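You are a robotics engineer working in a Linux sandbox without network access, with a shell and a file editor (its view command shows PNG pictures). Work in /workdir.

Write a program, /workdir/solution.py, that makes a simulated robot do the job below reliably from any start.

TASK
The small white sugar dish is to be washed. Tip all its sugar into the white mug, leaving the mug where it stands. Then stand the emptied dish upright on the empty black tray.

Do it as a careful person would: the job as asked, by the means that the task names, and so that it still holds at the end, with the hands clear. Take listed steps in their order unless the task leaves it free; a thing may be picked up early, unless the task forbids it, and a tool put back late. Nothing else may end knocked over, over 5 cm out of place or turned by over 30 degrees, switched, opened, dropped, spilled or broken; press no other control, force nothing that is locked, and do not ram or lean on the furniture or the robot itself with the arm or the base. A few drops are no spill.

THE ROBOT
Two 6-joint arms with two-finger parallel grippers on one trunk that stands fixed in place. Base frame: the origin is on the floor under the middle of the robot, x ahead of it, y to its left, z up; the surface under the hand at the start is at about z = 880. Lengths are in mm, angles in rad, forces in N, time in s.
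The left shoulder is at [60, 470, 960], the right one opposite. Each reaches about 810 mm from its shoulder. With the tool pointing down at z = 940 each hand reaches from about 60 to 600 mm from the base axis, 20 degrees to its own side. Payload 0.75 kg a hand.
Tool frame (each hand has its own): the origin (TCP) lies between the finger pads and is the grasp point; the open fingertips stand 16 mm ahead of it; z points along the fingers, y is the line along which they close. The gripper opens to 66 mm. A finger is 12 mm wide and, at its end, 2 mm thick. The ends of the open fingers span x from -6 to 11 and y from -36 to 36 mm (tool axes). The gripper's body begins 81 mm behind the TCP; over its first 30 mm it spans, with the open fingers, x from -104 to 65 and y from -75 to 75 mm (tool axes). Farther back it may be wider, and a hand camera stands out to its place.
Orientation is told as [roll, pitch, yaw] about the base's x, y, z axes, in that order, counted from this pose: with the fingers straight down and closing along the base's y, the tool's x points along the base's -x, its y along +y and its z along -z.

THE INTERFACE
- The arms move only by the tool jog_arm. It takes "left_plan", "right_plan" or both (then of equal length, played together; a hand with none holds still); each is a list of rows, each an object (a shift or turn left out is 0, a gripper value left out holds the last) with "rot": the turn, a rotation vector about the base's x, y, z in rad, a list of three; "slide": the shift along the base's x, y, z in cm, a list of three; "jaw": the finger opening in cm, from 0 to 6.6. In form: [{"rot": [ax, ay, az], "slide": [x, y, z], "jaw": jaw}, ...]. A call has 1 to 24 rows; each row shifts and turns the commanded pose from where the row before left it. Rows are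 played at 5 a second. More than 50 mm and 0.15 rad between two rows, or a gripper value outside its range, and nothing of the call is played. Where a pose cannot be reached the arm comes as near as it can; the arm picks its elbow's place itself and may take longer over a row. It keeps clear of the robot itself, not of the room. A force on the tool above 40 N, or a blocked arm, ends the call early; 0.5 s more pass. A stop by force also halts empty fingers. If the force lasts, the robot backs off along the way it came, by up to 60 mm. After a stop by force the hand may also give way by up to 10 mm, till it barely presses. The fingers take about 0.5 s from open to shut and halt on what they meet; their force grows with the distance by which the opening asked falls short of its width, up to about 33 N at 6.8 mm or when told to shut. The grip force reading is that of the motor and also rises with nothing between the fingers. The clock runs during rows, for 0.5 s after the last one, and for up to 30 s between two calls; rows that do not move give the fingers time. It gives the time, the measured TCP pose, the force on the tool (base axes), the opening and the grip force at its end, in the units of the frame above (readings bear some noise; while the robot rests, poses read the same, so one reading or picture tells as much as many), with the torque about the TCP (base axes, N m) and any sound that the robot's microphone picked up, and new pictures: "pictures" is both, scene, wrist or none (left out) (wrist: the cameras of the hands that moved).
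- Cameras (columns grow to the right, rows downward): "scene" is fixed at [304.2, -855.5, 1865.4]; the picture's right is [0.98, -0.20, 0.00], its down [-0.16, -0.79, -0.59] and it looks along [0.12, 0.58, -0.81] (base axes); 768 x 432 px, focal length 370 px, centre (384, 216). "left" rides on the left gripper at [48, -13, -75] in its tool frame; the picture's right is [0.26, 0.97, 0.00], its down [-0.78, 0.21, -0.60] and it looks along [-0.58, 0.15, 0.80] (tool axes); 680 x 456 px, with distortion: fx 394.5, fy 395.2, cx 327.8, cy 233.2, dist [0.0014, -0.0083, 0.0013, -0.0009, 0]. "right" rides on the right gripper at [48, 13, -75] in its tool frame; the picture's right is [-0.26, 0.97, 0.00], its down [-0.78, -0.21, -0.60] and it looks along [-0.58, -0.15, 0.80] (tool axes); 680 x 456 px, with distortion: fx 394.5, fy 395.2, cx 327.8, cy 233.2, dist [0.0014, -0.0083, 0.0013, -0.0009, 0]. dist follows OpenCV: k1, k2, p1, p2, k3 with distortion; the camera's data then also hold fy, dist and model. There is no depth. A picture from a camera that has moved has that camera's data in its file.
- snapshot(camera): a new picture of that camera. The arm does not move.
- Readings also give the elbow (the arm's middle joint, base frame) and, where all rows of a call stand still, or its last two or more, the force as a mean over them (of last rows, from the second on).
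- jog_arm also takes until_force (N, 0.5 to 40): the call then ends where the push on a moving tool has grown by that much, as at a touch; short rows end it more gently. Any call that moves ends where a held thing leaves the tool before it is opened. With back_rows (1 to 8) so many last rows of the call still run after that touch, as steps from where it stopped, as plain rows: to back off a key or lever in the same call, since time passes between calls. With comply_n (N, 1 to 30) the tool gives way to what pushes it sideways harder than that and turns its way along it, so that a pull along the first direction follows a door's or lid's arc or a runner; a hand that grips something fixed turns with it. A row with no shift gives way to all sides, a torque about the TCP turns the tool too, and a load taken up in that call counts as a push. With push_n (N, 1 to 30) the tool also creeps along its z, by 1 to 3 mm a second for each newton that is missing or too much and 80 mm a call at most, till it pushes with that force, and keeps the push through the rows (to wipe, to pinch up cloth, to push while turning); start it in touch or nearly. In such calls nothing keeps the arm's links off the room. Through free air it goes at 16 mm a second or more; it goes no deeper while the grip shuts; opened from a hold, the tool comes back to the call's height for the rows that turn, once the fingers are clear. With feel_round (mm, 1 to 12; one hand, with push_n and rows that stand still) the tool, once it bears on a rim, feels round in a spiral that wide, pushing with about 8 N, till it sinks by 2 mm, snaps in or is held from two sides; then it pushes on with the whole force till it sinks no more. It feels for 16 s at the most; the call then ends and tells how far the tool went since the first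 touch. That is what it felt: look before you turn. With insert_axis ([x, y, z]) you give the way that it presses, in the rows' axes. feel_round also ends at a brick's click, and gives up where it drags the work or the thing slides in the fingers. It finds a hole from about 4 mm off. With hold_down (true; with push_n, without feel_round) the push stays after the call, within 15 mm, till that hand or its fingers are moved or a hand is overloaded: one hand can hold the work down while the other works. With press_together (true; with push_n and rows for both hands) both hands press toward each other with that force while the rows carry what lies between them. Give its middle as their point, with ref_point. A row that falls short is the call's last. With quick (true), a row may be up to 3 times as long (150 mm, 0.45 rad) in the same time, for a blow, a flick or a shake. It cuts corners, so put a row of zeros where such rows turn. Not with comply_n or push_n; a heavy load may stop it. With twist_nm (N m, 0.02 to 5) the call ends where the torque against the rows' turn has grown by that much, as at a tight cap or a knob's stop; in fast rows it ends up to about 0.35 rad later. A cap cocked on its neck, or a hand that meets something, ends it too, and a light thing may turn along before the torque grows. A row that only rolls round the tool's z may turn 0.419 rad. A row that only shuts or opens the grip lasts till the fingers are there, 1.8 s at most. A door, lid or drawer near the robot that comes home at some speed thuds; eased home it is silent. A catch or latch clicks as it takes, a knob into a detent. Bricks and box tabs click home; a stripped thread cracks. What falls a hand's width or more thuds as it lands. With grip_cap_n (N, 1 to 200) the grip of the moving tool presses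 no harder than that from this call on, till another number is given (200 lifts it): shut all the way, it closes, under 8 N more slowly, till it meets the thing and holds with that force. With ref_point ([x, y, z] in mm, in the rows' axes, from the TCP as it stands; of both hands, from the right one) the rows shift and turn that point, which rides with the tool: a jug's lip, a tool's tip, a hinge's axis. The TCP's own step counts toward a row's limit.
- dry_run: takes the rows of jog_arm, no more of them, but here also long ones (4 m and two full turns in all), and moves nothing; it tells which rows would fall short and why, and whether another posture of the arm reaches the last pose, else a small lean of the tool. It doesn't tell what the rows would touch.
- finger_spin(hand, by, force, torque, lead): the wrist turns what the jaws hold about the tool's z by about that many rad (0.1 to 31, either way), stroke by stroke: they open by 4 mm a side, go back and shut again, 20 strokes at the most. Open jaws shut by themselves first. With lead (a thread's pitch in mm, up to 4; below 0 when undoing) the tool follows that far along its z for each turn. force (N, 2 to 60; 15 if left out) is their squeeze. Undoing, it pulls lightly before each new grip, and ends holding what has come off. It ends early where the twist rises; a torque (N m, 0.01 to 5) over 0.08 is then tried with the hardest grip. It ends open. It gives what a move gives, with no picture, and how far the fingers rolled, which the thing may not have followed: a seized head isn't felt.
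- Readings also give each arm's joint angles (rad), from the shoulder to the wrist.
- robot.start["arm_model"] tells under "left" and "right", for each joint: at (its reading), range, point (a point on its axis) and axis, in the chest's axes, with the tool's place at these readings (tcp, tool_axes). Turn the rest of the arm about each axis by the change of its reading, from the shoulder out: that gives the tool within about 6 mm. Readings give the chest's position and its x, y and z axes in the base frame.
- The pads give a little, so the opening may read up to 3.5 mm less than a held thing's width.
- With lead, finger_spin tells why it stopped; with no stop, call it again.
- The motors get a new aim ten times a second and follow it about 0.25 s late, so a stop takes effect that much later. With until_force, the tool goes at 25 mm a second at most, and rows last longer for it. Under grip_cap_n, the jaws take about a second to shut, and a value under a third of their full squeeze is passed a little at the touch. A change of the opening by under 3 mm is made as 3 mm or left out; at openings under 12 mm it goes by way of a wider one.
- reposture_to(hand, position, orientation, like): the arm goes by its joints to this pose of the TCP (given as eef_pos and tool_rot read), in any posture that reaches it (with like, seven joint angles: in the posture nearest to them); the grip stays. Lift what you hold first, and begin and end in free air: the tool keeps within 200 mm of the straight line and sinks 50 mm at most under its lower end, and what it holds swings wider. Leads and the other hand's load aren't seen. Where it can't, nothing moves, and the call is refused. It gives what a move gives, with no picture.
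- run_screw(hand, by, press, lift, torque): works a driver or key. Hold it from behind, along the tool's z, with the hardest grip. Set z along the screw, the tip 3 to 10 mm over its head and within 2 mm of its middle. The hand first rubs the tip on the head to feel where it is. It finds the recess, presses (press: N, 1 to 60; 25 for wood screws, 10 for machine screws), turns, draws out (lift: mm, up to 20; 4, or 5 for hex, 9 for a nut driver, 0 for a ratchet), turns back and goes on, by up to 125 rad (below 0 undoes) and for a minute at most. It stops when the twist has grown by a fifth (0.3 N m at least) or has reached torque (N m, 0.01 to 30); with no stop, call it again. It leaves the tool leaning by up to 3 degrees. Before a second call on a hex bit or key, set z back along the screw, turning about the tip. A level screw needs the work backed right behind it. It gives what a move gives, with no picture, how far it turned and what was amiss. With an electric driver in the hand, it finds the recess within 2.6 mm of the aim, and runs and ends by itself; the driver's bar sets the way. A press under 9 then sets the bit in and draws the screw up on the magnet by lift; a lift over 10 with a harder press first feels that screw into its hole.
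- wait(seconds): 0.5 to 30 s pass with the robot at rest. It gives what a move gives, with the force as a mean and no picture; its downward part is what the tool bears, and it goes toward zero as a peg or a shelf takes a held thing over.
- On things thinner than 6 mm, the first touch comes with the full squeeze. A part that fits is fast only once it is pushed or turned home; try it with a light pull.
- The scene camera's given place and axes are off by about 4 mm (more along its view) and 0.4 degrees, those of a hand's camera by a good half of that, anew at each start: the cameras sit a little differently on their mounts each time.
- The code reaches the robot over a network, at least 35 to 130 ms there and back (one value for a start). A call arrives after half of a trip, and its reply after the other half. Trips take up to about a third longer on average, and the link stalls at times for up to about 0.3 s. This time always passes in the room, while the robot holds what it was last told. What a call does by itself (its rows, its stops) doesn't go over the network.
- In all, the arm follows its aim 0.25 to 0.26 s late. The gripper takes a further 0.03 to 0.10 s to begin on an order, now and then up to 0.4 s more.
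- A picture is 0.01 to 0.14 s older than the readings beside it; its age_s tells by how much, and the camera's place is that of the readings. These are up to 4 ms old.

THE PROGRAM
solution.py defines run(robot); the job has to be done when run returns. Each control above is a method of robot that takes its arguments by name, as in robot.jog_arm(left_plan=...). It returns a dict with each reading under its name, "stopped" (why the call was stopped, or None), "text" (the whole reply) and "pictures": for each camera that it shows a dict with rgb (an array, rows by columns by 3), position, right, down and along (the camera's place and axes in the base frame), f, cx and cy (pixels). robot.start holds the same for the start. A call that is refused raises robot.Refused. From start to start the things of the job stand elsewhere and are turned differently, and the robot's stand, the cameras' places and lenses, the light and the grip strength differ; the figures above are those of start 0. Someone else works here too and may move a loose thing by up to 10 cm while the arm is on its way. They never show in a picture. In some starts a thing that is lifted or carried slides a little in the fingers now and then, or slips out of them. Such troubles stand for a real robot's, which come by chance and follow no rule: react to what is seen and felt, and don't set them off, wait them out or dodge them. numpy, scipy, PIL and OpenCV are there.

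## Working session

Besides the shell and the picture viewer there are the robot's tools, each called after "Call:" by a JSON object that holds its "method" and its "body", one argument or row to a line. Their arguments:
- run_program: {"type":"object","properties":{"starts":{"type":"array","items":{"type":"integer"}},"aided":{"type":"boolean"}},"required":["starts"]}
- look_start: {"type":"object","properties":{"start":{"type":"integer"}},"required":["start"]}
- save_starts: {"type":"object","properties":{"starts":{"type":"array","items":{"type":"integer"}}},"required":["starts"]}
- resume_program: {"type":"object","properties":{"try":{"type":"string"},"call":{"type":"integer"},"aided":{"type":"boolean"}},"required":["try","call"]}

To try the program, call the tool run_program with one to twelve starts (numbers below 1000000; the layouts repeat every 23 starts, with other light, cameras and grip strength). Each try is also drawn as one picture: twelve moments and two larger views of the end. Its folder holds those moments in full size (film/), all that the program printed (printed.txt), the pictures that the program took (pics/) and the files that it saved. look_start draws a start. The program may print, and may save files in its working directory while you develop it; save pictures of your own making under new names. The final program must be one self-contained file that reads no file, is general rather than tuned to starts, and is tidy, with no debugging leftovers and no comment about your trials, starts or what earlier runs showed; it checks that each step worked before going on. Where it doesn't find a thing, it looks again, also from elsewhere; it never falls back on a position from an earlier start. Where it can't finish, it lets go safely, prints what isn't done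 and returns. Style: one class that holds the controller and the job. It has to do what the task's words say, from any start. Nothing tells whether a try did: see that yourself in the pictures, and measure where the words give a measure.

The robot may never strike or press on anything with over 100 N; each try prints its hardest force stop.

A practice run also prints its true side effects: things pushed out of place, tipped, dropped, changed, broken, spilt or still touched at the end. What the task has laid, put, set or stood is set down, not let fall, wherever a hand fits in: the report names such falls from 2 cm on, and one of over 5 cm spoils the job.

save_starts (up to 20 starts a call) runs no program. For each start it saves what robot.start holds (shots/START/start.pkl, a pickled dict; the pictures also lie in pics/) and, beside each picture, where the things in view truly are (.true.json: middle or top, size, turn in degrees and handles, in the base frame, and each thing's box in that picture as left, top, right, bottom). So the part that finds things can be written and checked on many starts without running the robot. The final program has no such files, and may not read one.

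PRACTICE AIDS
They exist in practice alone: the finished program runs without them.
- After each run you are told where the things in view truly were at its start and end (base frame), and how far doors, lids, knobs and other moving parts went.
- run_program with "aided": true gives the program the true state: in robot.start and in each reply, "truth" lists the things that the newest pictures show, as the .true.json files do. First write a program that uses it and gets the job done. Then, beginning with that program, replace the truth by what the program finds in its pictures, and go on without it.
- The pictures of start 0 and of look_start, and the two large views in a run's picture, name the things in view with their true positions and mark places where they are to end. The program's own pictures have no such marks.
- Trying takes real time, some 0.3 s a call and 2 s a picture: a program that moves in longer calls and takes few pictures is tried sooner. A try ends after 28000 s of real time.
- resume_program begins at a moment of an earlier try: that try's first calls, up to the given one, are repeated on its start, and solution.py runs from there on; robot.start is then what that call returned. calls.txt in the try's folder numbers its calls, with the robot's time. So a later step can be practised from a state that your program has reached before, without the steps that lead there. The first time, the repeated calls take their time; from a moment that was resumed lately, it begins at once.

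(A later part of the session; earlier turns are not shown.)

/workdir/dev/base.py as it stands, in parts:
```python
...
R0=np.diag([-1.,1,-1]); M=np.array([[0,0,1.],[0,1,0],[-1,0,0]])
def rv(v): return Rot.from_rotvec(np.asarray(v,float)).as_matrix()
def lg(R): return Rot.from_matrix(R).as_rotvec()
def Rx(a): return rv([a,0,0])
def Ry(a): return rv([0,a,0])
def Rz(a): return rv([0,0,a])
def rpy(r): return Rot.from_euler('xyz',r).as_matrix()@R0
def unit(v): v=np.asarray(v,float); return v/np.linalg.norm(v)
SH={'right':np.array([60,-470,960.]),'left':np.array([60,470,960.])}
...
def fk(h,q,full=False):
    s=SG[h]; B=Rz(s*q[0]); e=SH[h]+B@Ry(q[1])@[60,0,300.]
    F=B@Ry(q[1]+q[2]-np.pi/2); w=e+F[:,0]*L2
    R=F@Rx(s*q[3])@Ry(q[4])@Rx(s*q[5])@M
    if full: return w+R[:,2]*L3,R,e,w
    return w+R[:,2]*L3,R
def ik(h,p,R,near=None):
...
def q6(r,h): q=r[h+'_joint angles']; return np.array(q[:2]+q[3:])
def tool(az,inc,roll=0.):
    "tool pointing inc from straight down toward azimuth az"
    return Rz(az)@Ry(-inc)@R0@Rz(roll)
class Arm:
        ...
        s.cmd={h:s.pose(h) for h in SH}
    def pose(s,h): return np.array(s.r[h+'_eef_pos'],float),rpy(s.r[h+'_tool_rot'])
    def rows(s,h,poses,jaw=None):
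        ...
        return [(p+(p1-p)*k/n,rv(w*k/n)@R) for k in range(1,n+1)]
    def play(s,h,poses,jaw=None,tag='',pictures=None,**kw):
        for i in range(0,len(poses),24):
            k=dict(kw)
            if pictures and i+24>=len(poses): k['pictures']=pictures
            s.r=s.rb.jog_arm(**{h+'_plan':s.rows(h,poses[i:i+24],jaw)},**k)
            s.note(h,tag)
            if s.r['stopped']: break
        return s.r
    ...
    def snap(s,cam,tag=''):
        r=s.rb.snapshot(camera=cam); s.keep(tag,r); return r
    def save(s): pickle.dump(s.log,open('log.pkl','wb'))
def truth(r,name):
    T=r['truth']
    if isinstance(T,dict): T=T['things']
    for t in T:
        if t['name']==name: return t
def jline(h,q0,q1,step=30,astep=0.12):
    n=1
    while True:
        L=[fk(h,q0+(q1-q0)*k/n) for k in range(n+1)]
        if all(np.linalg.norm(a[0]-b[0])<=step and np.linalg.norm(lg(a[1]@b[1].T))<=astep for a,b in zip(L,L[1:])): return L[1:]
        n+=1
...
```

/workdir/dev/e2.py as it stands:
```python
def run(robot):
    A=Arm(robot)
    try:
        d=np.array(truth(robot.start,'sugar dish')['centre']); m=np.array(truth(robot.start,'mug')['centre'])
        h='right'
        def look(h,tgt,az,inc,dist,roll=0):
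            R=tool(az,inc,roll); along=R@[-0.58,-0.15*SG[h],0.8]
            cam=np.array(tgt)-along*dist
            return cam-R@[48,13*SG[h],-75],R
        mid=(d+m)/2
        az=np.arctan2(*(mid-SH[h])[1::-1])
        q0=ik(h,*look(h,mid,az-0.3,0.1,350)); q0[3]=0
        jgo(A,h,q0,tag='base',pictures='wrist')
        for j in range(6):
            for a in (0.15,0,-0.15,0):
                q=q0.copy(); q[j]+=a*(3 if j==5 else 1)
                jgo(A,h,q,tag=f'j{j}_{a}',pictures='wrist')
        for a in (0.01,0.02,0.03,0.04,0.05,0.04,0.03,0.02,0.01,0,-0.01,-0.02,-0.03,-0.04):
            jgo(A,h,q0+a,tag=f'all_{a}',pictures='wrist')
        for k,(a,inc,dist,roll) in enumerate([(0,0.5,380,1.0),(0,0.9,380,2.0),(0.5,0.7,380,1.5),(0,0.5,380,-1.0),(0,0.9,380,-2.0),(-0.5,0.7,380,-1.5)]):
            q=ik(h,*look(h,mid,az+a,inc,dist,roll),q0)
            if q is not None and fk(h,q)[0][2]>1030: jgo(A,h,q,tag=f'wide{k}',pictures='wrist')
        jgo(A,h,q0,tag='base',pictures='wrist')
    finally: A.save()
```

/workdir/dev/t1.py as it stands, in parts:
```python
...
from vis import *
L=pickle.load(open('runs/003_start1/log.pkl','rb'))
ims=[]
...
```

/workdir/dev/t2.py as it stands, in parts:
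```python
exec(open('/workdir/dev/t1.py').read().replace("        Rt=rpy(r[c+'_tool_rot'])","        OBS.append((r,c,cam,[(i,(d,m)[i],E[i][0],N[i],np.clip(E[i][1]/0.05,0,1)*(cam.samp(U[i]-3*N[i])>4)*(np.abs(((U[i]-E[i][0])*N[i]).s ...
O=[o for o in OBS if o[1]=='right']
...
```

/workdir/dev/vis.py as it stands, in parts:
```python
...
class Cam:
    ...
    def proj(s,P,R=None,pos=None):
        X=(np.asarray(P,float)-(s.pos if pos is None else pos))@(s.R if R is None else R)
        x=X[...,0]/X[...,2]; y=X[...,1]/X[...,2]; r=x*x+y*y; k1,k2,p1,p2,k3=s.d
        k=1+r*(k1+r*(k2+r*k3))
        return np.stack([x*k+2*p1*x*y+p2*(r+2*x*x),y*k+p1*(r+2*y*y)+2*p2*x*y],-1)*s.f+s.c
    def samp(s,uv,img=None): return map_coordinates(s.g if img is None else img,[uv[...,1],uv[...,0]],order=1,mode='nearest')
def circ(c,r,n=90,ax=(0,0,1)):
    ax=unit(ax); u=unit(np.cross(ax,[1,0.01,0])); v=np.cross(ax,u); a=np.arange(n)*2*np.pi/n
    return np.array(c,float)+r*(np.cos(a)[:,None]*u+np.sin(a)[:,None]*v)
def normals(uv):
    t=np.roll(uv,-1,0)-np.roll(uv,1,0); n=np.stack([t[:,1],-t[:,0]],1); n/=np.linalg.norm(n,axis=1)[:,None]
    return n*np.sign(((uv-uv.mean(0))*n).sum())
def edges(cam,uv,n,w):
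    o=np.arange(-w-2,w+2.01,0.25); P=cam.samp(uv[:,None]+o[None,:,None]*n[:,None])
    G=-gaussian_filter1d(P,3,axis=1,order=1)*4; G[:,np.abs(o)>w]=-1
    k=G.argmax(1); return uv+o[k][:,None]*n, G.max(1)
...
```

```bash
cd /workdir && cat > dev/t3.py <<'EOF'
import sys; sys.path.insert(0,'/workdir/dev')
from vis import *
np.set_printoptions(linewidth=200,suppress=True)
L=pickle.load(open('runs/004_start1/log.pkl','rb'))
for r in L[:43]:
    q=q6(r,'right'); qc=ik('right',*r['cmd']['right'],q)
    print(r['tag'].ljust(10),((q-qc)*1000).round(0))
for r in L[43:45]: print([l for l in r['text'].split('\n') if not l.startswith('left')], list(r.keys()))
EOF
python3 dev/t3.py
cat > dev/ba.py <<'EOF'
import sys; sys.path.insert(0,'/workdir/dev')
from vis import *
from scipy.sparse import lil_matrix
np.set_printoptions(linewidth=200,suppress=True)
def fit_rim(cam,cen,rad):
    P=circ(cen,rad); g=cv2.GaussianBlur(cam.g,(0,0),1.5); gx=cv2.Sobel(g,cv2.CV_32F,1,0); gy=cv2.Sobel(g,cv2.CV_32F,0,1)
    uv=cam.proj(P)
    if not (0<uv.mean(0)[0]<680 and 0<uv.mean(0)[1]<456): return None
    n=normals(uv); sh=np.stack(np.meshgrid(np.arange(-50,51.,1.5),np.arange(-50,51.,1.5)),-1); best=None
    for sc in (0.96,1,1.04):
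        u2=uv.mean(0)+(uv-uv.mean(0))*sc
        Q=u2+sh[...,None,:]; S=np.tanh(-(cam.samp(Q,gx)*n[:,0]+cam.samp(Q,gy)*n[:,1])*4).mean(-1)
        i=np.unravel_index(S.argmax(),S.shape)
        if best is None or S[i]>best[0]: best=(S[i],u2+sh[i])
    if best[0]<0.7: return None
    U=best[1]; x=np.zeros(5); C=lambda x: cam.proj(circ(cen+x[:3],rad,ax=[x[3],x[4],1]))
    for w in (4,3,2,2):
        N=normals(U); E,G=edges(cam,U,N,w); W=np.clip(G/0.05,0,1)*(cam.samp(U-3*N)>4)*(cam.samp(U+3*N)>3.9)
        x=least_squares(lambda x:np.r_[((C(x)-E)*N).sum(1)*W,x[3:]/0.2],x,loss='cauchy',f_scale=0.5,x_scale=[1,1,1,.01,.01]).x; U=C(x)
    W=W*(np.abs(((U-E)*N).sum(1))<1)
    if W.sum()<45: return None
    return E,N,W
def ba(L,h='right'):
    L=[r for r in L if h in r.get('pictures',{})]
    cams=[Cam(r['pictures'][h]) for r in L]; n=len(L)
    sift=cv2.SIFT_create(1500,contrastThreshold=0.02); F=[]
    med=np.percentile([c.rgb.mean(2) for c in cams],85,axis=0); mask=cv2.erode((med>55).astype(np.uint8),np.ones((9,9)))
    for c in cams:
        k,d=sift.detectAndCompute(cv2.cvtColor(c.rgb,cv2.COLOR_RGB2GRAY),mask); F.append((np.array([p.pt for p in k]),d))
    par={}
    def find(a):
        while par.setdefault(a,a)!=a: a=par[a]
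        return a
    bf=cv2.BFMatcher(); K=np.array([[cams[0].f[0],0,cams[0].c[0]],[0,cams[0].f[1],cams[0].c[1]],[0,0,1]])
    for i in range(n):
        for j in range(i):
            m=[a for a,b in bf.knnMatch(F[i][1],F[j][1],k=2) if a.distance<0.6*b.distance]
            if len(m)<12: continue
            a=F[i][0][[x.queryIdx for x in m]]; b=F[j][0][[x.trainIdx for x in m]]
            E,ok=cv2.findEssentialMat(a,b,K,cv2.RANSAC,0.999,0.8)
            if ok is None: continue
            for x,o in zip(m,ok.ravel()):
                if o: par[find((i,x.queryIdx))]=find((j,x.trainIdx))
    T={}
    for a in list(par): T.setdefault(find(a),[]).append(a)
    T=[t for t in T.values() if len(t)>=5 and len({a[0] for a in t})==len(t)]
    X=[];obs=[]
    for t in T:
        A=np.zeros((3,3));b=np.zeros(3);D=[]
        for i,k in t:
            d=cams[i].R@unit(np.r_[(F[i][0][k]-cams[i].c)/cams[i].f,1]); P=np.eye(3)-np.outer(d,d); A+=P; b+=P@cams[i].pos; D.append(d)
        if np.linalg.eigvalsh(A)[0]/len(t)<0.0004: continue
        x=np.linalg.solve(A,b)
        if max(np.linalg.norm(cams[i].proj(x)-F[i][0][k]) for i,k in t)>30 or x[2]>1000: continue
        obs+=[(i,len(X),*F[i][0][k]) for i,k in t]; X.append(x)
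    X=np.array(X); obs=np.array(obs); ci=obs[:,0].astype(int); pi=obs[:,1].astype(int)
    rims=[]
    for i,(r,c) in enumerate(zip(L,cams)):
        for k,(nm,z,rad) in enumerate((('sugar dish',925,43.5),('mug',968,37.3))):
            cen=np.array(truth(r,nm)['centre'][:2]+[z],float); f=fit_rim(c,cen,rad)
            if f: rims.append((i,k,cen,rad)+f)
    print(len(X),'points',len(obs),'obs',len(rims),'rims')
    tcp=[np.array(r[h+'_eef_pos']) for r in L]
    def pose(x,i): D=rv(x[6*i+3:6*i+6]/300); return D@cams[i].R,tcp[i]+D@(cams[i].pos-tcp[i])+x[6*i:6*i+3]
    def res(x):
        P=x[6*n+2:].reshape(-1,3); o=np.zeros((len(obs),2)); ps=[pose(x,i) for i in range(n)]
        for i in range(n): s=ci==i; o[s]=cams[i].proj(P[pi[s]],*ps[i])-obs[s,2:]
        return np.concatenate([o.ravel()]+[((cams[i].proj(circ(cen,rad+x[6*n+k]),*ps[i])-E)*N).sum(1)*W for i,k,cen,rad,E,N,W in rims]+[x[:6*n]/100])
    x=np.r_[np.zeros(6*n+2),X.ravel()]; S=lil_matrix((len(res(x)),len(x)),dtype=int)
    for a in range(len(obs)): S[2*a:2*a+2,6*ci[a]:6*ci[a]+6]=1; S[2*a:2*a+2,6*n+2+3*pi[a]:6*n+5+3*pi[a]]=1
    b=2*len(obs)
    for i,k,*_ in rims: S[b:b+90,6*i:6*i+6]=1; S[b:b+90,6*n+k]=1; b+=90
    for a in range(6*n): S[b+a,a]=1
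    from scipy.optimize._numdiff import approx_derivative, group_columns
    from scipy.sparse import diags, identity
    from scipy.sparse.linalg import spsolve
    grp=group_columns(S)
    for it in range(30):
        f=res(x); sc=max(0.7,20*0.7**it); w=1/(1+(f/sc)**2); J=approx_derivative(res,x,method='2-point',abs_step=1e-4,f0=f,sparsity=(S,grp))
        H=J.T@diags(w)@J; x=x-spsolve((H+1e-5*identity(len(x))).tocsc(),J.T@(w*f))
    print('median res',np.median(np.abs(res(x)[:2*len(obs)])),'radii',x[6*n:6*n+2]+[43.5,37.3])
    out=[]
    for i,r in enumerate(L):
        p,R=tcp[i],rpy(r[h+'_tool_rot']); q=ik(h,p,R,q6(r,h)); p1=p+x[6*i:6*i+3]; R1=rv(x[6*i+3:6*i+6]/300)@R; q1=ik(h,p1,R1,q)
        out.append((r['tag'],q,q1,p1-p,x[6*i+3:6*i+6]/300))
        print(r['tag'].ljust(10),(ci==i).sum(),'dp',(p1-p).round(1),'dr',np.degrees(out[-1][4]).round(1),'dq',((q1-q)*1000).round(0) if q1 is not None else None)
    return out
if __name__=='__main__':
    d=sys.argv[1]; L=pickle.load(open(d+'/log.pkl','rb'))[:int(sys.argv[2])]
    pickle.dump(ba(L),open(d+'/ba.pkl','wb'))
EOF
time python3 dev/ba.py runs/004_start1 43
```

```text
base       [-4. -7.  4.  2.  3.  2.]
j0_0.15    [-2. -9. 10. -2. -6.  0.]
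j0_0       [ 3. -7.  9.  0. -4. -2.]
j0_-0.15   [ 9. -6.  9.  2. -4.  2.]
j0_0       [-4. -7. 10.  3. -4.  0.]
j1_0.15    [ -0. -14.  16.   2.  -8.   0.]
j1_0       [-0. 19. 14.  2. -8. -2.]
j1_-0.15   [ 5. 12. 16.  3. -8.  3.]
j1_0       [  7. -14.  16.  -2.  -4.   5.]
j2_0.15    [ -0. -11.   5.   0.  -4.  -2.]
j2_0       [-0. -7. 16.  2. -4. -2.]
j2_-0.15   [ 2. -6. 24.  2. -6.  0.]
j2_0       [ 3. -7.  5.  2. -6.  0.]
j3_0.15    [ 3. -7.  7.  0. -2.  3.]
j3_0       [ 3. -6.  9.  3. -2.  3.]
j3_-0.15   [ 3. -6.  9.  9. -2.  3.]
j3_0       [ 3. -6.  7. -5.  1.  3.]
j4_0.15    [-0. -6.  5.  0. -0.  2.]
j4_0       [-0. -6.  4.  0.  5.  2.]
j4_-0.15   [-0. -6.  7.  2.  1.  2.]
j4_0       [-0. -4.  7.  2. -9.  2.]
j5_0.15    [ 3. -2.  7. -3. -6. -1.]
j5_0       [ 2. -2.  7.  2. -4.  5.]
j5_-0.15   [-2. -2.  9.  7. -4.  0.]
j5_0       [-0. -2.  9.  2. -2. -5.]
all_0.01   [ -1. -10.   6.  -0.  -7.  -7.]
all_0.02   [ 1. -6.  1. -3. -5. -3.]
all_0.03   [-0. -9.  3. -2. -8. -2.]
all_0.04   [-2. -7.  7. -0. -9. -3.]
all_0.05   [ 1. -7. -1. -3. -5.  1.]
all_0.04   [ 7.  3.  9. -2.  3.  7.]
all_0.03   [ 7. 13. 12.  3.  6.  7.]
all_0.02   [ 4. 22. 13.  4.  4.  4.]
all_0.01   [ 7. 19. 13. -0.  5.  6.]
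all_0      [ 7. 21. 16.  0.  3.  5.]
all_-0.01  [ 8. 24. 12. -0.  4.  5.]
all_-0.02  [ 6. 25.  6.  1.  5.  1.]
all_-0.03  [ 4. 21. 13.  4.  3.  4.]
all_-0.04  [ 9. 27.  7.  0.  8.  7.]
wide0      [ 10.  31. -10.  -9.  16.  10.]
wide1      [ 12.  29. -12.  -9.  28.  11.]
wide2      [  7.  15.  -4. -11.  -2.  17.]
wide3      [ -6.  -3. -11.   7.  20.   1.]
['t: 70.5', 'right_eef_pos: [490.3, -392.1, 1181.7]', 'right_tool_rot: [-1.386, 0.344, 1.805]', 'right_ft_force: [-8.1, -0.6, -1.3]', 'right_moment: [-0.16, 0.23, -0.2]', 'right_width: 66.0', 'right_grip_force: 0.1', 'right_joint angles: [0.187, -0.38, 0.0, 2.101, -0.616, 0.03, -1.302]', 'right_elbow: [4.9, -480.0, 1261.1]', "right hand out of reach, approached as far as the arm can: row 15 (row 15: the arm can't take that pose from this posture; short by 10.0 mm and 0.07 rad)", "right joints allow a turn about the tool's z of: [5.585, -1.745]", 'chest position: [0.2, 0.1, 959.9]', 'chest axes: [[1.0, 0.0, 0.0], [0.0, 1.0, 0.0], [0.0, 0.0, 1.0]]'] ['stopped', 'text', 't', 'left_eef_pos', 'left_tool_rot', 'left_ft_force', 'left_moment', 'left_width', 'left_grip_force', 'left_joint angles', 'left_elbow', 'right_eef_pos', 'right_tool_rot', 'right_ft_force', 'right_moment', 'right_width', 'right_grip_force', 'right_joint angles', 'right_elbow', 'right hand out of reach, approached as far as the arm can', "right joints allow a turn about the tool's z of", 'chest position', 'chest axes', 'truth', 'pictures', 'tag', 'cmd']
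['t: 71.7', 'right_eef_pos: [485.0, -396.8, 1160.2]', 'right_tool_rot: [-1.267, 0.375, 1.887]', 'right_ft_force: [12.3, 3.5, 1.0]', 'right_mean force: [12.16, 2.32, 1.41]', 'right_moment: [0.0, -0.39, -0.15]', 'right_width: 66.0', 'right_grip_force: 0.1', 'right_joint angles: [0.147, -0.384, 0.0, 2.105, 0.37, 0.143, -2.346]', 'right_elbow: [3.9, -478.0, 1260.1]', "right joints allow a turn about the tool's z of: [5.411, -0.698]", 'chest position: [0.2, 0.1, 959.9]', 'chest axes: [[1.0, 0.0, 0.0], [0.0, 1.0, 0.0], [0.0, 0.0, 1.0]]'] ['stopped', 'text', 't', 'left_eef_pos', 'left_tool_rot', 'left_ft_force', 'left_mean force', 'left_moment', 'left_width', 'left_grip_force', 'left_joint angles', 'left_elbow', 'right_eef_pos', 'right_tool_rot', 'right_ft_force', 'right_mean force', 'right_moment', 'right_width', 'right_grip_force', 'right_joint angles', 'right_elbow', "right joints allow a turn about the tool's z of", 'chest position', 'chest axes', 'truth', 'pictures', 'tag', 'cmd']
117 points 1297 obs 67 rims
median res 0.23766771610652881 radii [45.19976556 38.97890912]
base       42 dp [ 13.1 -13.8   2.5] dr [ 0.4 -0.2 -1.8] dq [-52. -25.  20.   2.  -2. -20.]
j0_0.15    23 dp [  9.4 -17.4   2.7] dr [ 0.3 -0.1 -1.8] dq [-41. -49.  46.   1.  -3.  -9.]
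j0_0       45 dp [ 12.4 -13.8   2.7] dr [ 0.4 -0.1 -1.8] dq [-50. -26.  21.   2.  -1. -18.]
j0_-0.15   29 dp [12.4 -5.9  0.8] dr [ 0.1 -0.5 -2.4] dq [-33.   3.  -6.  -8.  -4.   7.]
j0_0       44 dp [ 13.  -14.    2.6] dr [ 0.3 -0.2 -1.8] dq [-52. -26.  20.   2.  -1. -20.]
j1_0.15    15 dp [ 11.3 -13.2   0.6] dr [ 0.  -1.1 -1.7] dq [-34. -29.  35. -17. -15.  -3.]
j1_0       37 dp [ 12.4 -13.9   2.3] dr [ 0.3 -0.4 -1.8] dq [-47. -27.  24.  -3.  -4. -15.]
j1_-0.15   46 dp [ 14.5 -14.7   4.3] dr [ 0.7  0.7 -1.8] dq [-73. -21.   8.  24.   9. -35.]
j1_0       38 dp [ 13.  -14.5   2.8] dr [ 0.4 -0.2 -1.8] dq [-53. -28.  23.   3.  -2. -20.]
j2_0.15    17 dp [ 15.2 -16.    1.6] dr [ 0.  -1.  -1.7] dq [-54. -30.  28. -16.  -6. -23.]
j2_0       44 dp [ 13.  -13.9   2.4] dr [ 0.4 -0.2 -1.8] dq [-51. -26.  22.   2.  -3. -19.]
j2_-0.15   31 dp [ 11.2 -13.1   4.1] dr [ 0.8  0.7 -1.8] dq [-54. -24.  14.  22.   4. -18.]
j2_0       47 dp [ 12.8 -13.8   2.7] dr [ 0.4 -0.1 -1.9] dq [-51. -26.  20.   3.  -1. -18.]
j3_0.15    21 dp [ 10.7 -16.2   2.4] dr [-0.6  0.3 -1.8] dq [-48. -27.  22.   1.  19. -14.]
j3_0       35 dp [ 12.7 -14.1   2.5] dr [ 0.4 -0.2 -1.8] dq [-51. -27.  23.   2.  -3. -19.]
j3_-0.15   33 dp [ 14.3 -11.1   4.7] dr [ 1.2 -0.5 -1.8] dq [-52. -22.  10.   4. -14. -18.]
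j3_0       44 dp [ 12.8 -13.8   2.7] dr [ 0.4 -0.2 -1.8] dq [-50. -26.  21.   1.  -3. -18.]
j4_0.15    23 dp [ 15.2 -16.1   2.1] dr [-0.  -1.1 -1.8] dq [-52. -30.  27. -19.  -6. -23.]
j4_0       46 dp [ 12.9 -14.1   2.7] dr [ 0.4 -0.2 -1.8] dq [-51. -26.  22.   1.  -2. -19.]
j4_-0.15   31 dp [ 10.5 -12.1   3.3] dr [ 0.7  0.8 -1.6] dq [-51. -23.  16.  23.   2. -20.]
j4_0       40 dp [ 12.8 -13.5   2.7] dr [ 0.4 -0.1 -1.8] dq [-50. -25.  20.   2.  -1. -18.]
j5_0.15    38 dp [ 13.6 -16.5   2. ] dr [ 0.3 -0.3 -1.7] dq [-55. -33.  30.   1.  -4. -26.]
j5_0       35 dp [ 12.9 -14.3   2.6] dr [ 0.4 -0.2 -1.8] dq [-51. -27.  23.   2.  -3. -20.]
j5_-0.15   19 dp [ 11.  -12.4   2.6] dr [ 0.2 -0.2 -1.9] dq [-43. -23.  18.  -1.   0.  -9.]
j5_0       37 dp [ 12.8 -13.9   2.8] dr [ 0.4 -0.2 -1.8] dq [-51. -26.  21.   2.  -2. -19.]
all_0.01   37 dp [ 12.7 -14.4   2.7] dr [ 0.3 -0.2 -1.8] dq [-51. -28.  23.   1.  -1. -19.]
all_0.02   28 dp [ 12.4 -15.3   2.3] dr [ 0.2 -0.3 -1.8] dq [-49. -32.  29.  -3.  -2. -17.]
all_0.03   29 dp [ 12.3 -15.8   1.9] dr [ 0.  -0.5 -1.8] dq [-46. -34.  33.  -8.  -3. -15.]
all_0.04   24 dp [ 12.4 -16.4   2.3] dr [ 0.1 -0.8 -1.8] dq [-45. -38.  36. -13.  -5. -15.]
all_0.05   11 dp [ 11.9 -16.5   1.5] dr [-0.3 -0.8 -1.9] dq [-42. -36.  37. -15.  -2. -10.]
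all_0.04   19 dp [ 12.  -16.6   1.5] dr [-0.2 -0.9 -1.8] dq [-42. -37.  38. -16.  -4. -11.]
all_0.03   20 dp [ 12.1 -16.6   1.2] dr [-0.1 -0.8 -1.7] dq [-43. -36.  39. -14.  -5. -14.]
all_0.02   24 dp [ 12.2 -15.7   1.6] dr [-0.  -0.7 -1.8] dq [-45. -34.  34. -11.  -5. -14.]
all_0.01   24 dp [ 12.2 -15.    1.8] dr [ 0.1 -0.6 -1.8] dq [-45. -32.  31.  -9.  -6. -14.]
all_0      37 dp [ 12.4 -14.1   2.4] dr [ 0.3 -0.4 -1.9] dq [-46. -29.  26.  -4.  -5. -14.]
all_-0.01  49 dp [ 12.3 -13.3   2.6] dr [ 0.4 -0.3 -1.9] dq [-47. -25.  21.   0.  -3. -15.]
all_-0.02  32 dp [ 12.6 -12.3   2.8] dr [ 0.5 -0.1 -1.9] dq [-49. -21.  15.   4.  -3. -16.]
all_-0.03  36 dp [ 13.3 -11.8   3.1] dr [ 0.6  0.1 -1.8] dq [-52. -18.  10.   9.  -2. -19.]
all_-0.04  29 dp [ 13.1 -11.6   3.5] dr [ 0.8  0.2 -1.8] dq [-53. -18.   9.  12.  -3. -19.]
wide0      4 dp [  7.4 -19.6   4.9] dr [ 2.3  1.9 -0.8] dq [-53. -78.  64.  51. -31. -35.]
wide1      7 dp [  4.8 -14.8   4.9] dr [3.5 3.6 0.7] dq [-69. -66.  47. 127. -63. -78.]
wide2      27 dp [ 15.6 -16.9   4.4] dr [ 0.6  3.8 -0.3] dq [-151.   -1.  -15.  145.   88. -145.]
wide3      0 dp [15.4 -3.5  7.2] dr [ 1.1  2.3 -3.4] dq [-33.  56. -71.  10.  40.  44.]
real	0m39.134s
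user	0m42.799s
sys	0m0.652s
```

```bash
cd /workdir && cat >> dev/base.py <<'EOF'
def true_xy(r,name):
    t=truth(r,name); c=np.array((t.get('centre') or t['top'])[:2],float)
    if name=='mug': a=np.radians(t['yaw']); c-=17*np.array([np.cos(a),np.sin(a)])
    return c
EOF
sed -i "s/cen=np.array(truth(r,nm)\['centre'\]\[:2\]+\[z\],float)/cen=np.r_[true_xy(r,nm),z]/" dev/ba.py
(python3 dev/ba.py runs/004_start1 43 > /tmp/o1 &  python3 dev/ba.py runs/004_start16 43 > /tmp/o2; wait); grep -v "^all_-\|_0 " /tmp/o1; grep -v "^all_" /tmp/o2
```

```text
117 points 1297 obs 76 rims
median res 0.24279642041192062 radii [44.55914267 38.19346614]
base       42 dp [ 4.4  5.7 -3.1] dr [ 0.4 -0.1 -7.4] dq [  2.  18. -10. -11. -15. 131.]
j0_0.15    23 dp [ 3.6  7.  -2.6] dr [ 0.4 -0.1 -7.4] dq [  2.  21. -16. -12. -11. 132.]
j0_-0.15   29 dp [ 4.8  4.4 -2.8] dr [ 0.4 -0.1 -7.5] dq [  1.  16.  -8. -10. -14. 132.]
j1_0.15    15 dp [ 3.7  5.2 -3.4] dr [-0.  -1.  -7.3] dq [  2.  17. -11. -10. -13. 131.]
j1_-0.15   46 dp [ 4.4  5.9 -1.9] dr [ 0.8  0.7 -7.4] dq [  3.  18. -11. -12. -14. 133.]
j2_0.15    17 dp [ 4.1  5.1 -3. ] dr [-0.1 -0.9 -7.3] dq [  0.  18. -10.  -8. -13. 129.]
j2_-0.15   31 dp [ 4.4  5.5 -2.3] dr [ 0.8  0.8 -7.4] dq [  2.  16. -10. -12. -14. 131.]
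j3_0.15    21 dp [ 3.7  6.  -3.3] dr [-0.6  0.4 -7.4] dq [  3.  18. -10. -10. -15. 131.]
j3_-0.15   33 dp [ 4.5  5.1 -2. ] dr [ 1.3 -0.6 -7.4] dq [  1.  17. -11. -11. -12. 131.]
j4_0.15    23 dp [ 4.   5.1 -3.6] dr [-0.  -1.1 -7.5] dq [  1.  15.  -6. -10. -17. 131.]
j4_-0.15   31 dp [ 4.4  5.9 -2.2] dr [ 0.8  0.8 -7.3] dq [  2.  19. -14. -12. -12. 131.]
j5_0.15    38 dp [ 4.5  3.4 -2.9] dr [ 0.3 -0.2 -7.4] dq [ -1.  13.  -5. -12. -12. 127.]
j5_-0.15   19 dp [ 2.5  7.8 -2.9] dr [ 0.2 -0.2 -7.6] dq [ 10.  23. -17. -13. -11. 141.]
all_0.01   37 dp [ 4.3  5.6 -2.7] dr [ 0.3 -0.1 -7.4] dq [  1.  18. -11.  -9. -13. 130.]
all_0.02   28 dp [ 4.1  5.3 -3. ] dr [ 0.2 -0.3 -7.4] dq [  1.  16.  -9.  -9. -14. 129.]
all_0.03   29 dp [ 4.   5.3 -3.2] dr [ 0.  -0.5 -7.4] dq [  1.  16.  -9.  -9. -14. 130.]
all_0.04   24 dp [ 4.2  5.2 -2.6] dr [ 0.  -0.8 -7.4] dq [  1.  14.  -9. -10. -16. 128.]
all_0.05   11 dp [ 3.8  5.7 -3.2] dr [-0.3 -0.8 -7.4] dq [  1.  18. -12.  -8. -12. 130.]
all_0.04   19 dp [ 3.8  5.4 -3.3] dr [-0.2 -0.8 -7.4] dq [  1.  17. -10.  -9. -13. 129.]
all_0.03   20 dp [ 3.7  4.8 -3.7] dr [-0.2 -0.8 -7.3] dq [  1.  16.  -7.  -9. -15. 128.]
all_0.02   24 dp [ 3.9  5.1 -3.4] dr [-0.  -0.6 -7.4] dq [  1.  16.  -8.  -9. -14. 129.]
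all_0.01   24 dp [ 3.9  5.3 -3.2] dr [ 0.1 -0.6 -7.4] dq [  3.  17.  -9. -11. -14. 131.]
wide0      4 dp [4.6 3.6 0.2] dr [ 2.6  1.8 -6.5] dq [ -8.  10.  -8.  -8.  -9. 123.]
wide1      7 dp [ 1.8  2.7 -1.6] dr [ 3.8  3.3 -4.9] dq [  3.  10.  -0. -24.  -6. 145.]
wide2      27 dp [ 4.5  4.7 -1. ] dr [ 0.9  3.8 -6. ] dq [  5.  19. -10. -17. -15. 136.]
wide3      0 dp [16.7  2.2  4.6] dr [ 1.1  2.3 -3.3] dq [-11.  65. -69.   4.  23.  61.]
130 points 1314 obs 79 rims
median res 0.1842517277123079 radii [44.02110258 37.95081387]
base       50 dp [0.4 2.1 0.9] dr [ 0.9  0.7 -2.7] dq [-5.  2. -5. 13. -5. 44.]
j0_0.15    24 dp [0.9 1.2 1.8] dr [ 0.9  0.9 -2.6] dq [-9. -1. -4. 17. -5. 39.]
j0_0       39 dp [0.7 2.1 1.1] dr [ 0.9  0.7 -2.7] dq [-6.  2. -6. 14. -5. 43.]
j0_-0.15   40 dp [0.5 3.1 1. ] dr [ 0.8  0.5 -2.9] dq [ -2.   5. -10.  11.  -2.  50.]
j0_0       43 dp [0.7 1.9 0.9] dr [ 0.9  0.7 -2.7] dq [-6.  1. -4. 14. -6. 43.]
j1_0.15    14 dp [0.7 1.7 1.4] dr [ 0.8  0.5 -2.6] dq [-7.  1. -5. 16. -3. 38.]
j1_0       32 dp [0.7 2.  1.1] dr [ 0.9  0.7 -2.7] dq [-6.  2. -6. 15. -5. 42.]
j1_-0.15   38 dp [0.5 1.9 1. ] dr [ 1.   0.9 -2.7] dq [-6.  1. -3. 13. -7. 46.]
j1_0       45 dp [0.6 2.  1. ] dr [ 0.9  0.7 -2.6] dq [-6.  2. -5. 15. -5. 43.]
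j2_0.15    18 dp [0.7 2.6 1. ] dr [ 0.7  0.4 -2.8] dq [-6.  4. -9. 14. -2. 43.]
j2_0       36 dp [0.6 2.1 0.9] dr [ 0.9  0.7 -2.7] dq [-6.  2. -5. 14. -5. 43.]
j2_-0.15   39 dp [0.3 1.6 1.2] dr [ 1.   0.9 -2.5] dq [-5.  0. -3. 13. -6. 44.]
j2_0       40 dp [0.6 2.  1.2] dr [ 0.9  0.7 -2.7] dq [-6.  2. -6. 14. -4. 43.]
j3_0.15    16 dp [0.6 1.9 1.7] dr [ 0.5  0.9 -2.7] dq [-6.  2. -7. 15. -3. 43.]
j3_0       35 dp [0.7 1.5 1.1] dr [ 0.9  0.7 -2.7] dq [-7. -0. -3. 15. -6. 42.]
j3_-0.15   39 dp [0.5 2.3 0.5] dr [ 1.2  0.5 -2.6] dq [-5.  2. -6. 14. -6. 45.]
j3_0       43 dp [0.7 1.8 1. ] dr [ 0.9  0.7 -2.7] dq [-6.  1. -4. 14. -6. 42.]
j4_0.15    20 dp [0.4 2.3 0.5] dr [ 0.6  0.3 -2.8] dq [-5.  3. -5. 13. -5. 45.]
j4_0       47 dp [0.7 1.8 1. ] dr [ 0.9  0.7 -2.7] dq [-6.  1. -5. 14. -5. 42.]
j4_-0.15   41 dp [0.6 1.6 1.2] dr [ 1.1  1.  -2.5] dq [-7.  0. -3. 16. -7. 41.]
j4_0       30 dp [0.5 2.  1.2] dr [ 0.9  0.7 -2.7] dq [-6.  2. -6. 14. -4. 44.]
j5_0.15    37 dp [1.6 1.5 0.9] dr [ 0.9  0.6 -2.6] dq [-9.  1. -4. 14. -7. 38.]
j5_0       38 dp [0.7 2.  1.3] dr [ 0.9  0.7 -2.7] dq [-6.  2. -7. 14. -4. 43.]
j5_-0.15   14 dp [-0.5  2.   0.9] dr [ 0.8  0.7 -2.8] dq [-3.  1. -3. 13. -5. 48.]
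j5_0       47 dp [0.7 1.8 1.4] dr [ 0.9  0.7 -2.7] dq [-6.  1. -6. 14. -4. 43.]
wide0      18 dp [ 2.8 -0.3  3.8] dr [ 1.8  1.8 -2.1] dq [-19.  -7.  -4.  29.  -8.  22.]
wide1      5 dp [ 2.8 -1.6  2.5] dr [ 2.2  2.  -1.7] dq [-15.  -8.   2.  22. -13.  32.]
wide2      41 dp [2.6 1.6 2.9] dr [ 1.2  2.1 -2.2] dq [-12.   5.  -9.  21.  -0.  35.]
wide3      0 dp [-0.5  1.9  1.7] dr [ 1.   1.6 -2.7] dq [  5.   4. -11.  -1.  12.  63.]
```

```bash
cd /workdir && cat > dev/ctl.py <<'EOF'
FR=np.array([0.004,0.014,0.005,0.003,0.004,0.003])
Z=np.array([0,0,1.])
class Ctl(Arm):
    def __init__(s,robot,dq):
        super().__init__(robot); s.dq=dq
        s.qc={h:s.q(h) for h in SH}; s.bias={h:np.zeros(6) for h in SH}; s.dirn={h:np.zeros(6) for h in SH}
    def q(s,h): return ik(h,*s.pose(h),q6(s.r,h))
    def true(s,h): return fk(h,s.q(h)+s.dq[h])
    def follow(s,h,poses,jaw=None,hold=0,**kw):
        q=s.q(h); Q=[]; d=s.dirn[h].copy()
        for p,R in poses:
            q1=ik(h,p,R,q+s.dq[h])
            assert q1 is not None
            q1=q1-s.dq[h]; d=np.clip(d+(q1-q)/0.002,-1,1); q=q1
            Q.append(q+s.bias[h]+FR*d)
        L=[]; qc=s.qc[h]
        for q1 in Q: L+=jline(h,qc,q1,45,0.14); qc=q1
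        r=s.play(h,L+[L[-1]]*hold,jaw,**kw)
        if r['stopped'] or 'out of reach' in r['text']:
            print([l for l in r['text'].split('\n') if not l.startswith('left')])
            s.qc[h]=s.q(h); s.cmd[h]=s.pose(h); s.bias[h]*=0; s.dirn[h]*=0
        else:
            s.qc[h]=qc; s.dirn[h]=d; s.bias[h]=qc-s.q(h)-FR*d
        p,R=s.true(h); print('     miss',(p-poses[-1][0]).round(1),np.degrees(lg(R@poses[-1][1].T)).round(1),'bias',(s.bias[h]*1000).round(0), 'dish',[(t['centre'],t['tilt'],t['yaw']) for t in r['truth'] if t['name']=='sugar dish'] if 'pictures' in kw else '')
        s.log[-1]['goal']=poses[-1]
        return r
    def move(s,h,p1,R1,step=25,astep=0.1,tol=None,**kw):
        p,R=s.true(h); w=lg(R1@R.T); p1=np.array(p1,float)
        n=int(max(1,np.ceil(np.linalg.norm(p1-p)/step),np.ceil(np.linalg.norm(w)/astep)))
        r=s.follow(h,[(p+(p1-p)*k/n,rv(w*k/n)@R) for k in range(1,n+1)],**kw)
        for k in range(3):
            if tol is None or np.linalg.norm(s.true(h)[0]-p1)<tol: break
            r=s.follow(h,[(p1,R1)],**kw)
        return r
def grip_pose(a,side,depth,flare=0.11):
    "tool pose in the dish frame (rim centre, approach along +x)"
    R=Rx(side*flare)@Ry(-a)@R0
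    up=Rx(side*flare)@Z
    p=np.array([0,-side*42.2,0])-up*depth
    return p,R
EOF
cat > dev/e3.py <<'EOF'
def run(robot):
    d=true_xy(robot.start,'sugar dish'); m=true_xy(robot.start,'mug'); tr=true_xy(robot.start,'black tray')
    s1=d[1]<0
    dq={'right':np.array([2,18,-10,-11,-14,131] if s1 else [-6,2,-5,14,-5,43])/1000,'left':np.zeros(6)}
    A=Ctl(robot,dq); h='right'; a=np.radians(25 if s1 else 40)
    try:
        # observer
        azl=np.arctan2(*(m-SH['left'][:2])[::-1]); R=tool(azl,0.4); cam=np.r_[m,985]-R@[-0.58,0.15,0.8]*400
        A.move('left',cam-R@[48,-13,-75],R,tag='obs')
        az=np.arctan2(*(d-SH[h][:2])[::-1])+0.25
        gp,gR=grip_pose(a,1,12)
        T=lambda c,D:(c+D@gp,D@gR)
        D=Rz(az); c=np.r_[d,925]
        p,R=T(c,D)
        A.move(h,p+Z*150,R,tag='above')
        A.move(h,p+Z*45,R,tag='pre',tol=2,pictures='both',jaw=30)
        A.move(h,p,R,step=8,tag='down',tol=2,pictures='both')
        A.move(h,p,R,jaw=0,hold=5,tag='shut',pictures='both')
        A.snap('left','shutL')
        A.move(h,p+Z*20,R,step=5,tag='lift',pictures='both')
        A.move(h,p+Z*110,R,step=12,tag='lift2',pictures='both')
        A.snap('left','liftL')
        azm=np.arctan2(*(m-SH[h][:2])[::-1])-0.3
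        phi=np.radians(70); lipd=np.array([np.cos(phi),np.sin(phi),0]); u=Rz(azm)@lipd
        def pour(th):
            D=rv(np.cross(Z,u)*th)@Rz(azm)
            lip=np.r_[m,968]-u*12+Z*np.interp(np.degrees(th),[0,30,60,90,130],[65,45,24,14,14])
            return T(lip-D@lipd*43,D)
        A.move(h,*pour(0),step=12,astep=0.05,tag='over',tol=3,pictures='both')
        A.snap('left','overL')
        for t0 in range(0,130,10):
            A.follow(h,[pour(np.radians(t0+k)) for k in (range(2,11,2) if t0<40 else range(1,11))],tag=f'pour{t0+10}',pictures='both')
            A.snap('left',f'pourL{t0+10}')
        A.follow(h,[pour(np.radians(t)) for t in range(125,-1,-5)],tag='back',pictures='both')
        A.snap('left','backL')
        azt=np.arctan2(*(tr-SH[h][:2])[::-1])-0.6
        p,R=T(np.r_[tr,929],Rz(azt))
        A.move(h,p+Z*100,R,tag='tray')
        A.move(h,p+Z*15,R,step=10,tag='low',tol=2,pictures='both')
        for k in range(1,8): A.move(h,p+Z*(15-3*k),R,step=10,tag='set',hold=2,pictures='scene')
        A.move(h,*A.true(h),jaw=30,hold=4,tag='open',pictures='both')
        A.move(h,p+Z*60,R,step=10,tag='up',pictures='both')
        A.move(h,p+Z*150-R[:,2]*50,R,jaw=66,tag='up',pictures='both')
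    finally: A.save()
EOF
cat dev/base.py dev/ctl.py dev/e3.py > solution.py
```

```text
(no output)
```

Call:
{"method": "run_program", "body": {
  "starts": [1,16],
  "aided": true
}}

```text
start 1: the program ran to its end; ended at 79 s after 59 calls; force stops 0; side effects: mug tipped; mug was pushed out of place; picture: runs/005_start1/film.png
truly, at the start (base frame, mm): sugar dish middle [386.0, -11.0, 903.0], turned 111.0 degrees; mug middle [400.0, -170.0, 924.0], turned -10.0 degrees; black tray top [449.0, -453.0, 884.0], turned -28.0 degrees; serving tray middle [449.0, -453.0, 889.0], turned -28.0 degrees; kettle switch middle [633.0, 413.0, 918.0], turned to 0.0 degrees (shut 0.0, open 14.0); kettle lid middle [731.0, 465.0, 1095.0], turned to -0.0 degrees (shut 0.0, open 82.0)
truly, at the end (base frame, mm): sugar dish middle [446.0, -454.0, 906.0], turned 10.0 degrees; mug middle [418.0, -230.0, 915.0], turned -7.0 degrees; black tray top [449.0, -453.0, 884.0], turned -28.0 degrees; serving tray middle [449.0, -453.0, 889.0], turned -28.0 degrees; lid middle [850.0, -520.0, 1090.0], turned 180.0 degrees
truly, parts that move: kettle switch turns from 0 (shut) to 14 (open) degrees: 0 at the start, 0 to 0 on the way, 0 at the end; kettle lid turns from 0 (shut) to 82 (open) degrees: -0 at the start, -0 to -0 on the way, -0 at the end; top drawer slides from 0 (shut) to 370 (open) mm: 0 at the start, 0 to 0 on the way, 0 at the end
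.12  2.23 -0.25  0.63  0.67] F=[-0.5, 0.4, 4.7] w=3.6 g=29.6 stop=None
     miss [-0.7 -0.   1.2] [ 0.3  0.1 -0.1] bias [ 30.  42.   3. -73. -35.  59.] dish [([444.0, -453.0, 914.0], 3, 13.0)]
set t=68.1 right p=[ 422.4 -487.2  924.6] err=[-3.6 -5.5 17.8] rot=[ 1.9 -0.9 -1.4] q=[ 0.03 -0.11  2.24 -0.26  0.61  0.68] F=[0.8, -1.4, 6.5] w=3.6 g=29.7 stop=None
     miss [ 0.5  0.9 -0.4] [ 0.  -0.1  0.3] bias [ 29.  41.   2. -75. -32.  64.] dish [([445.0, -452.0, 909.0], 4, 13.0)]
set t=69.3 right p=[ 422.3 -487.2  923.2] err=[-3.1 -3.9 19. ] rot=[ 2.1 -1.1 -1.2] q=[ 0.03 -0.1   2.24 -0.26  0.6   0.68] F=[-4.5, -1.5, 3.9] w=3.6 g=29.9 stop=None
     miss [0.4 0.9 1.2] [ 0.3 -0.2  0. ] bias [ 29.  44.   3. -83. -31.  70.] dish [([445.0, -452.0, 908.0], 4, 13.0)]
set t=70.5 right p=[ 422.8 -487.9  921.7] err=[-2.1 -4.  21.6] rot=[ 2.1 -1.4 -1.3] q=[ 0.03 -0.1   2.24 -0.27  0.6   0.69] F=[-1.3, 0.8, 12.0] w=3.6 g=30.2 stop=None
     miss [0.9 0.2 2.7] [-0.  -0.3  0. ] bias [ 28.  49.   7. -82. -34.  70.] dish [([446.0, -453.0, 908.0], 3, 13.0)]
set t=71.7 right p=[ 423.8 -488.8  920. ] err=[ 0.2 -4.1 25.5] rot=[ 1.8 -2.  -1.1] q=[ 0.03 -0.1   2.25 -0.28  0.58  0.7 ] F=[-3.3, 0.3, 17.7] w=3.9 g=30.3 stop=None
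     miss [ 1.8 -0.6  4. ] [-0.2 -0.7  0.1] bias [ 28.  55.  11. -78. -34.  70.] dish [([446.0, -453.0, 907.0], 2, 13.0)]
set t=72.8 right p=[ 424.6 -489.2  919.3] err=[ 3.3 -5.8 31.7] rot=[ 1.7 -3.3 -1.4] q=[ 0.03 -0.1   2.26 -0.29  0.56  0.71] F=[0.5, -1.1, 24.6] w=3.9 g=30.4 stop=None
     miss [ 2.6 -1.   6.3] [-0.1 -1.2 -0.1] bias [ 30.  68.  14. -72. -29.  64.] dish [([447.0, -454.0, 907.0], 3, 14.0)]
open t=74.6 right p=[ 419.3 -488.4  906.8] err=[-2.  -5.  19.2] rot=[ 1.8 -1.3 -1.5] q=[ 0.03 -0.07  2.27 -0.29  0.56  0.71] F=[-0.1, -0.3, 5.8] w=29.9 g=0.4 stop=None
     miss [ -5.4   0.8 -12.6] [ 0.1  2.  -0.1] bias [ 28.  45.   2. -72. -28.  60.] dish [([447.0, -454.0, 907.0], 0, 10.0)]
up t=76.8 right p=[ 425.  -490.   977.2] err=[-4.1 -4.4  4.6] rot=[ 2.   0.7 -1.2] q=[ 0.03 -0.18  2.12 -0.22  0.81  0.62] F=[1.8, -1.4, -7.9] w=29.9 g=0.1 stop=None
     miss [ 3.5 -2.5 -1.5] [-0.2  0.3 -0.8] bias [ 31.  28.  15. -62. -32.  45.] dish [([446.0, -454.0, 906.0], 0, 10.0)]
up t=78.5 right p=[ 406.2 -482.8 1115.3] err=[-0.4 -4.5  6.4] rot=[ 1.6  0.6 -1.4] q=[ 0.07 -0.3   1.77 -0.19  1.27  0.57] F=[2.5, -0.8, -7.8] w=66.0 g=0.1 stop=None
     miss [ 6.3 -2.7  2.2] [-0.8 -0.3 -1.5] bias [ 25.   7.  39. -36. -37.  13.] dish [([446.0, -454.0, 906.0], 0, 10.0)]

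start 16: the program ran to its end; ended at 84 s after 60 calls; force stops 0; side effects: none; picture: runs/005_start16/film.png
truly, at the start (base frame, mm): sugar dish middle [402.0, 22.0, 903.0], turned 54.0 degrees; mug middle [458.0, -131.0, 924.0], turned -95.0 degrees; black tray top [496.0, -461.0, 884.0], turned 58.0 degrees; kettle switch middle [634.0, 462.0, 918.0], turned to 0.0 degrees (shut 0.0, open 14.0); serving tray middle [496.0, -461.0, 889.0], turned 58.0 degrees
truly, at the end (base frame, mm): sugar dish middle [487.0, -458.0, 906.0], turned -51.0 degrees; mug middle [454.0, -134.0, 924.0], turned -94.0 degrees; black tray top [496.0, -461.0, 884.0], turned 58.0 degrees; serving tray middle [496.0, -461.0, 889.0], turned 58.0 degrees; lid middle [850.0, -470.0, 1090.0], turned 180.0 degrees; water bottle middle [850.0, -470.0, 986.0], turned 180.0 degrees
truly, parts that move: kettle switch turns from 0 (shut) to 14 (open) degrees: 0 at the start, 0 to 0 on the way, 0 at the end; top drawer slides from 0 (shut) to 370 (open) mm: 0 at the start, 0 to 0 on the way, 0 at the end; spray bottle trigger turns from 0 (shut) to 20 (open) degrees: -0 at the start, -0 to -0 on the way, -0 at the end
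2  0.45  1.42] F=[0.9, 1.8, 5.2] w=5.2 g=25.4 stop=None
     miss [-0.  -0.7 -0.3] [-0.1 -0.1  0.1] bias [  7.   7. -29.  29.  16. -22.] dish [([494.0, -461.0, 913.0], 6, -48.0)]
set t=73.7 right p=[ 471.8 -493.5  922. ] err=[-5.  -2.2  1.5] rot=[-0.2 -0.5  0.4] q=[ 0.11  0.01  2.23 -0.92  0.45  1.42] F=[-1.9, 1.9, 3.9] w=5.2 g=26.0 stop=None
     miss [-0.4  0.9 -0.7] [-0.   0.2  0.2] bias [  5.   6. -29.  25.  16. -15.] dish [([493.0, -460.0, 910.0], 6, -48.0)]
set t=74.9 right p=[ 473.  -494.3  921.6] err=[-4.2 -0.9  3.4] rot=[-0.1 -0.7  0.2] q=[ 0.11  0.01  2.23 -0.94  0.45  1.45] F=[-3.8, 1.2, 6.5] w=5.2 g=26.1 stop=None
     miss [0.7 0.  1.8] [ 0.1 -0.2 -0.4] bias [  4.   8. -25.  22.  11. -19.] dish [([495.0, -461.0, 909.0], 6, -48.0)]
set t=76.0 right p=[ 473.8 -494.5  921. ] err=[-2.6 -0.4  7.6] rot=[ 0.  -1.4  0.3] q=[ 0.11  0.01  2.23 -0.96  0.43  1.47] F=[0.7, 2.0, 11.3] w=4.8 g=25.8 stop=None
     miss [ 1.5 -0.2  4.2] [ 0.1 -0.7  0. ] bias [  5.  16. -23.  25.  15. -21.] dish [([495.0, -460.0, 909.0], 7, -48.0)]
set t=77.2 right p=[ 473.9 -494.7  920.7] err=[-1.  -2.3 14.5] rot=[ 0.2 -2.4 -0.2] q=[ 0.11  0.01  2.24 -0.98  0.43  1.49] F=[-1.4, -1.6, 14.7] w=5.2 g=26.5 stop=None
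     miss [ 1.6 -0.4  6.9] [ 0.1 -1.  -0.3] bias [  6.  30. -19.  26.  12. -26.] dish [([496.0, -461.0, 909.0], 8, -48.0)]
set t=78.6 right p=[ 475.  -494.7  920.3] err=[ 2.  -2.9 23.9] rot=[ 0.3 -3.9  0.1] q=[ 0.11  0.01  2.24 -1.01  0.42  1.52] F=[-3.7, 0.5, 24.1] w=5.2 g=25.9 stop=None
     miss [ 2.7 -0.5  9.5] [ 0.  -1.6  0.3] bias [  9.  50. -18.  38.  19. -30.] dish [([497.0, -460.0, 910.0], 8, -48.0)]
open t=80.4 right p=[ 470.3 -494.7  905.7] err=[-2.7 -2.9  9.3] rot=[ 0.2 -1.7  0.1] q=[ 0.11  0.04  2.25 -1.01  0.42  1.51] F=[-3.3, -1.7, 9.3] w=30.0 g=0.1 stop=None
     miss [ -4.7   0.  -14.6] [-0.   2.2 -0. ] bias [  9.  22. -26.  27.  19. -21.] dish [([493.0, -461.0, 912.0], 16, -55.0)]
up t=82.6 right p=[ 469.9 -490.7  968. ] err=[ -6.9  -2.2 -13.5] rot=[-0.3  1.4  0.4] q=[ 0.12 -0.08  2.14 -0.66  0.59  1.13] F=[1.7, -1.0, -9.3] w=30.0 g=0.1 stop=None
     miss [-2.2  4.  -8.5] [0.1 1.6 0.8] bias [  2.   9. -30.   5.  15.   3.] dish [([487.0, -458.0, 906.0], 0, -51.0)]
up t=84.4 right p=[ 443.3 -481.6 1106. ] err=[ -1.   -3.  -12.2] rot=[-0.3  1.4  0.1] q=[ 0.17 -0.29  1.88 -0.46  1.    0.88] F=[3.1, -1.4, -8.4] w=65.9 g=0.0 stop=None
     miss [ 0.3 -0.1  1.6] [ 0.4  0.2 -0. ] bias [  7.   7. -21.  -6.   9.  12.] dish [([487.0, -458.0, 906.0], 0, -51.0)]
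```

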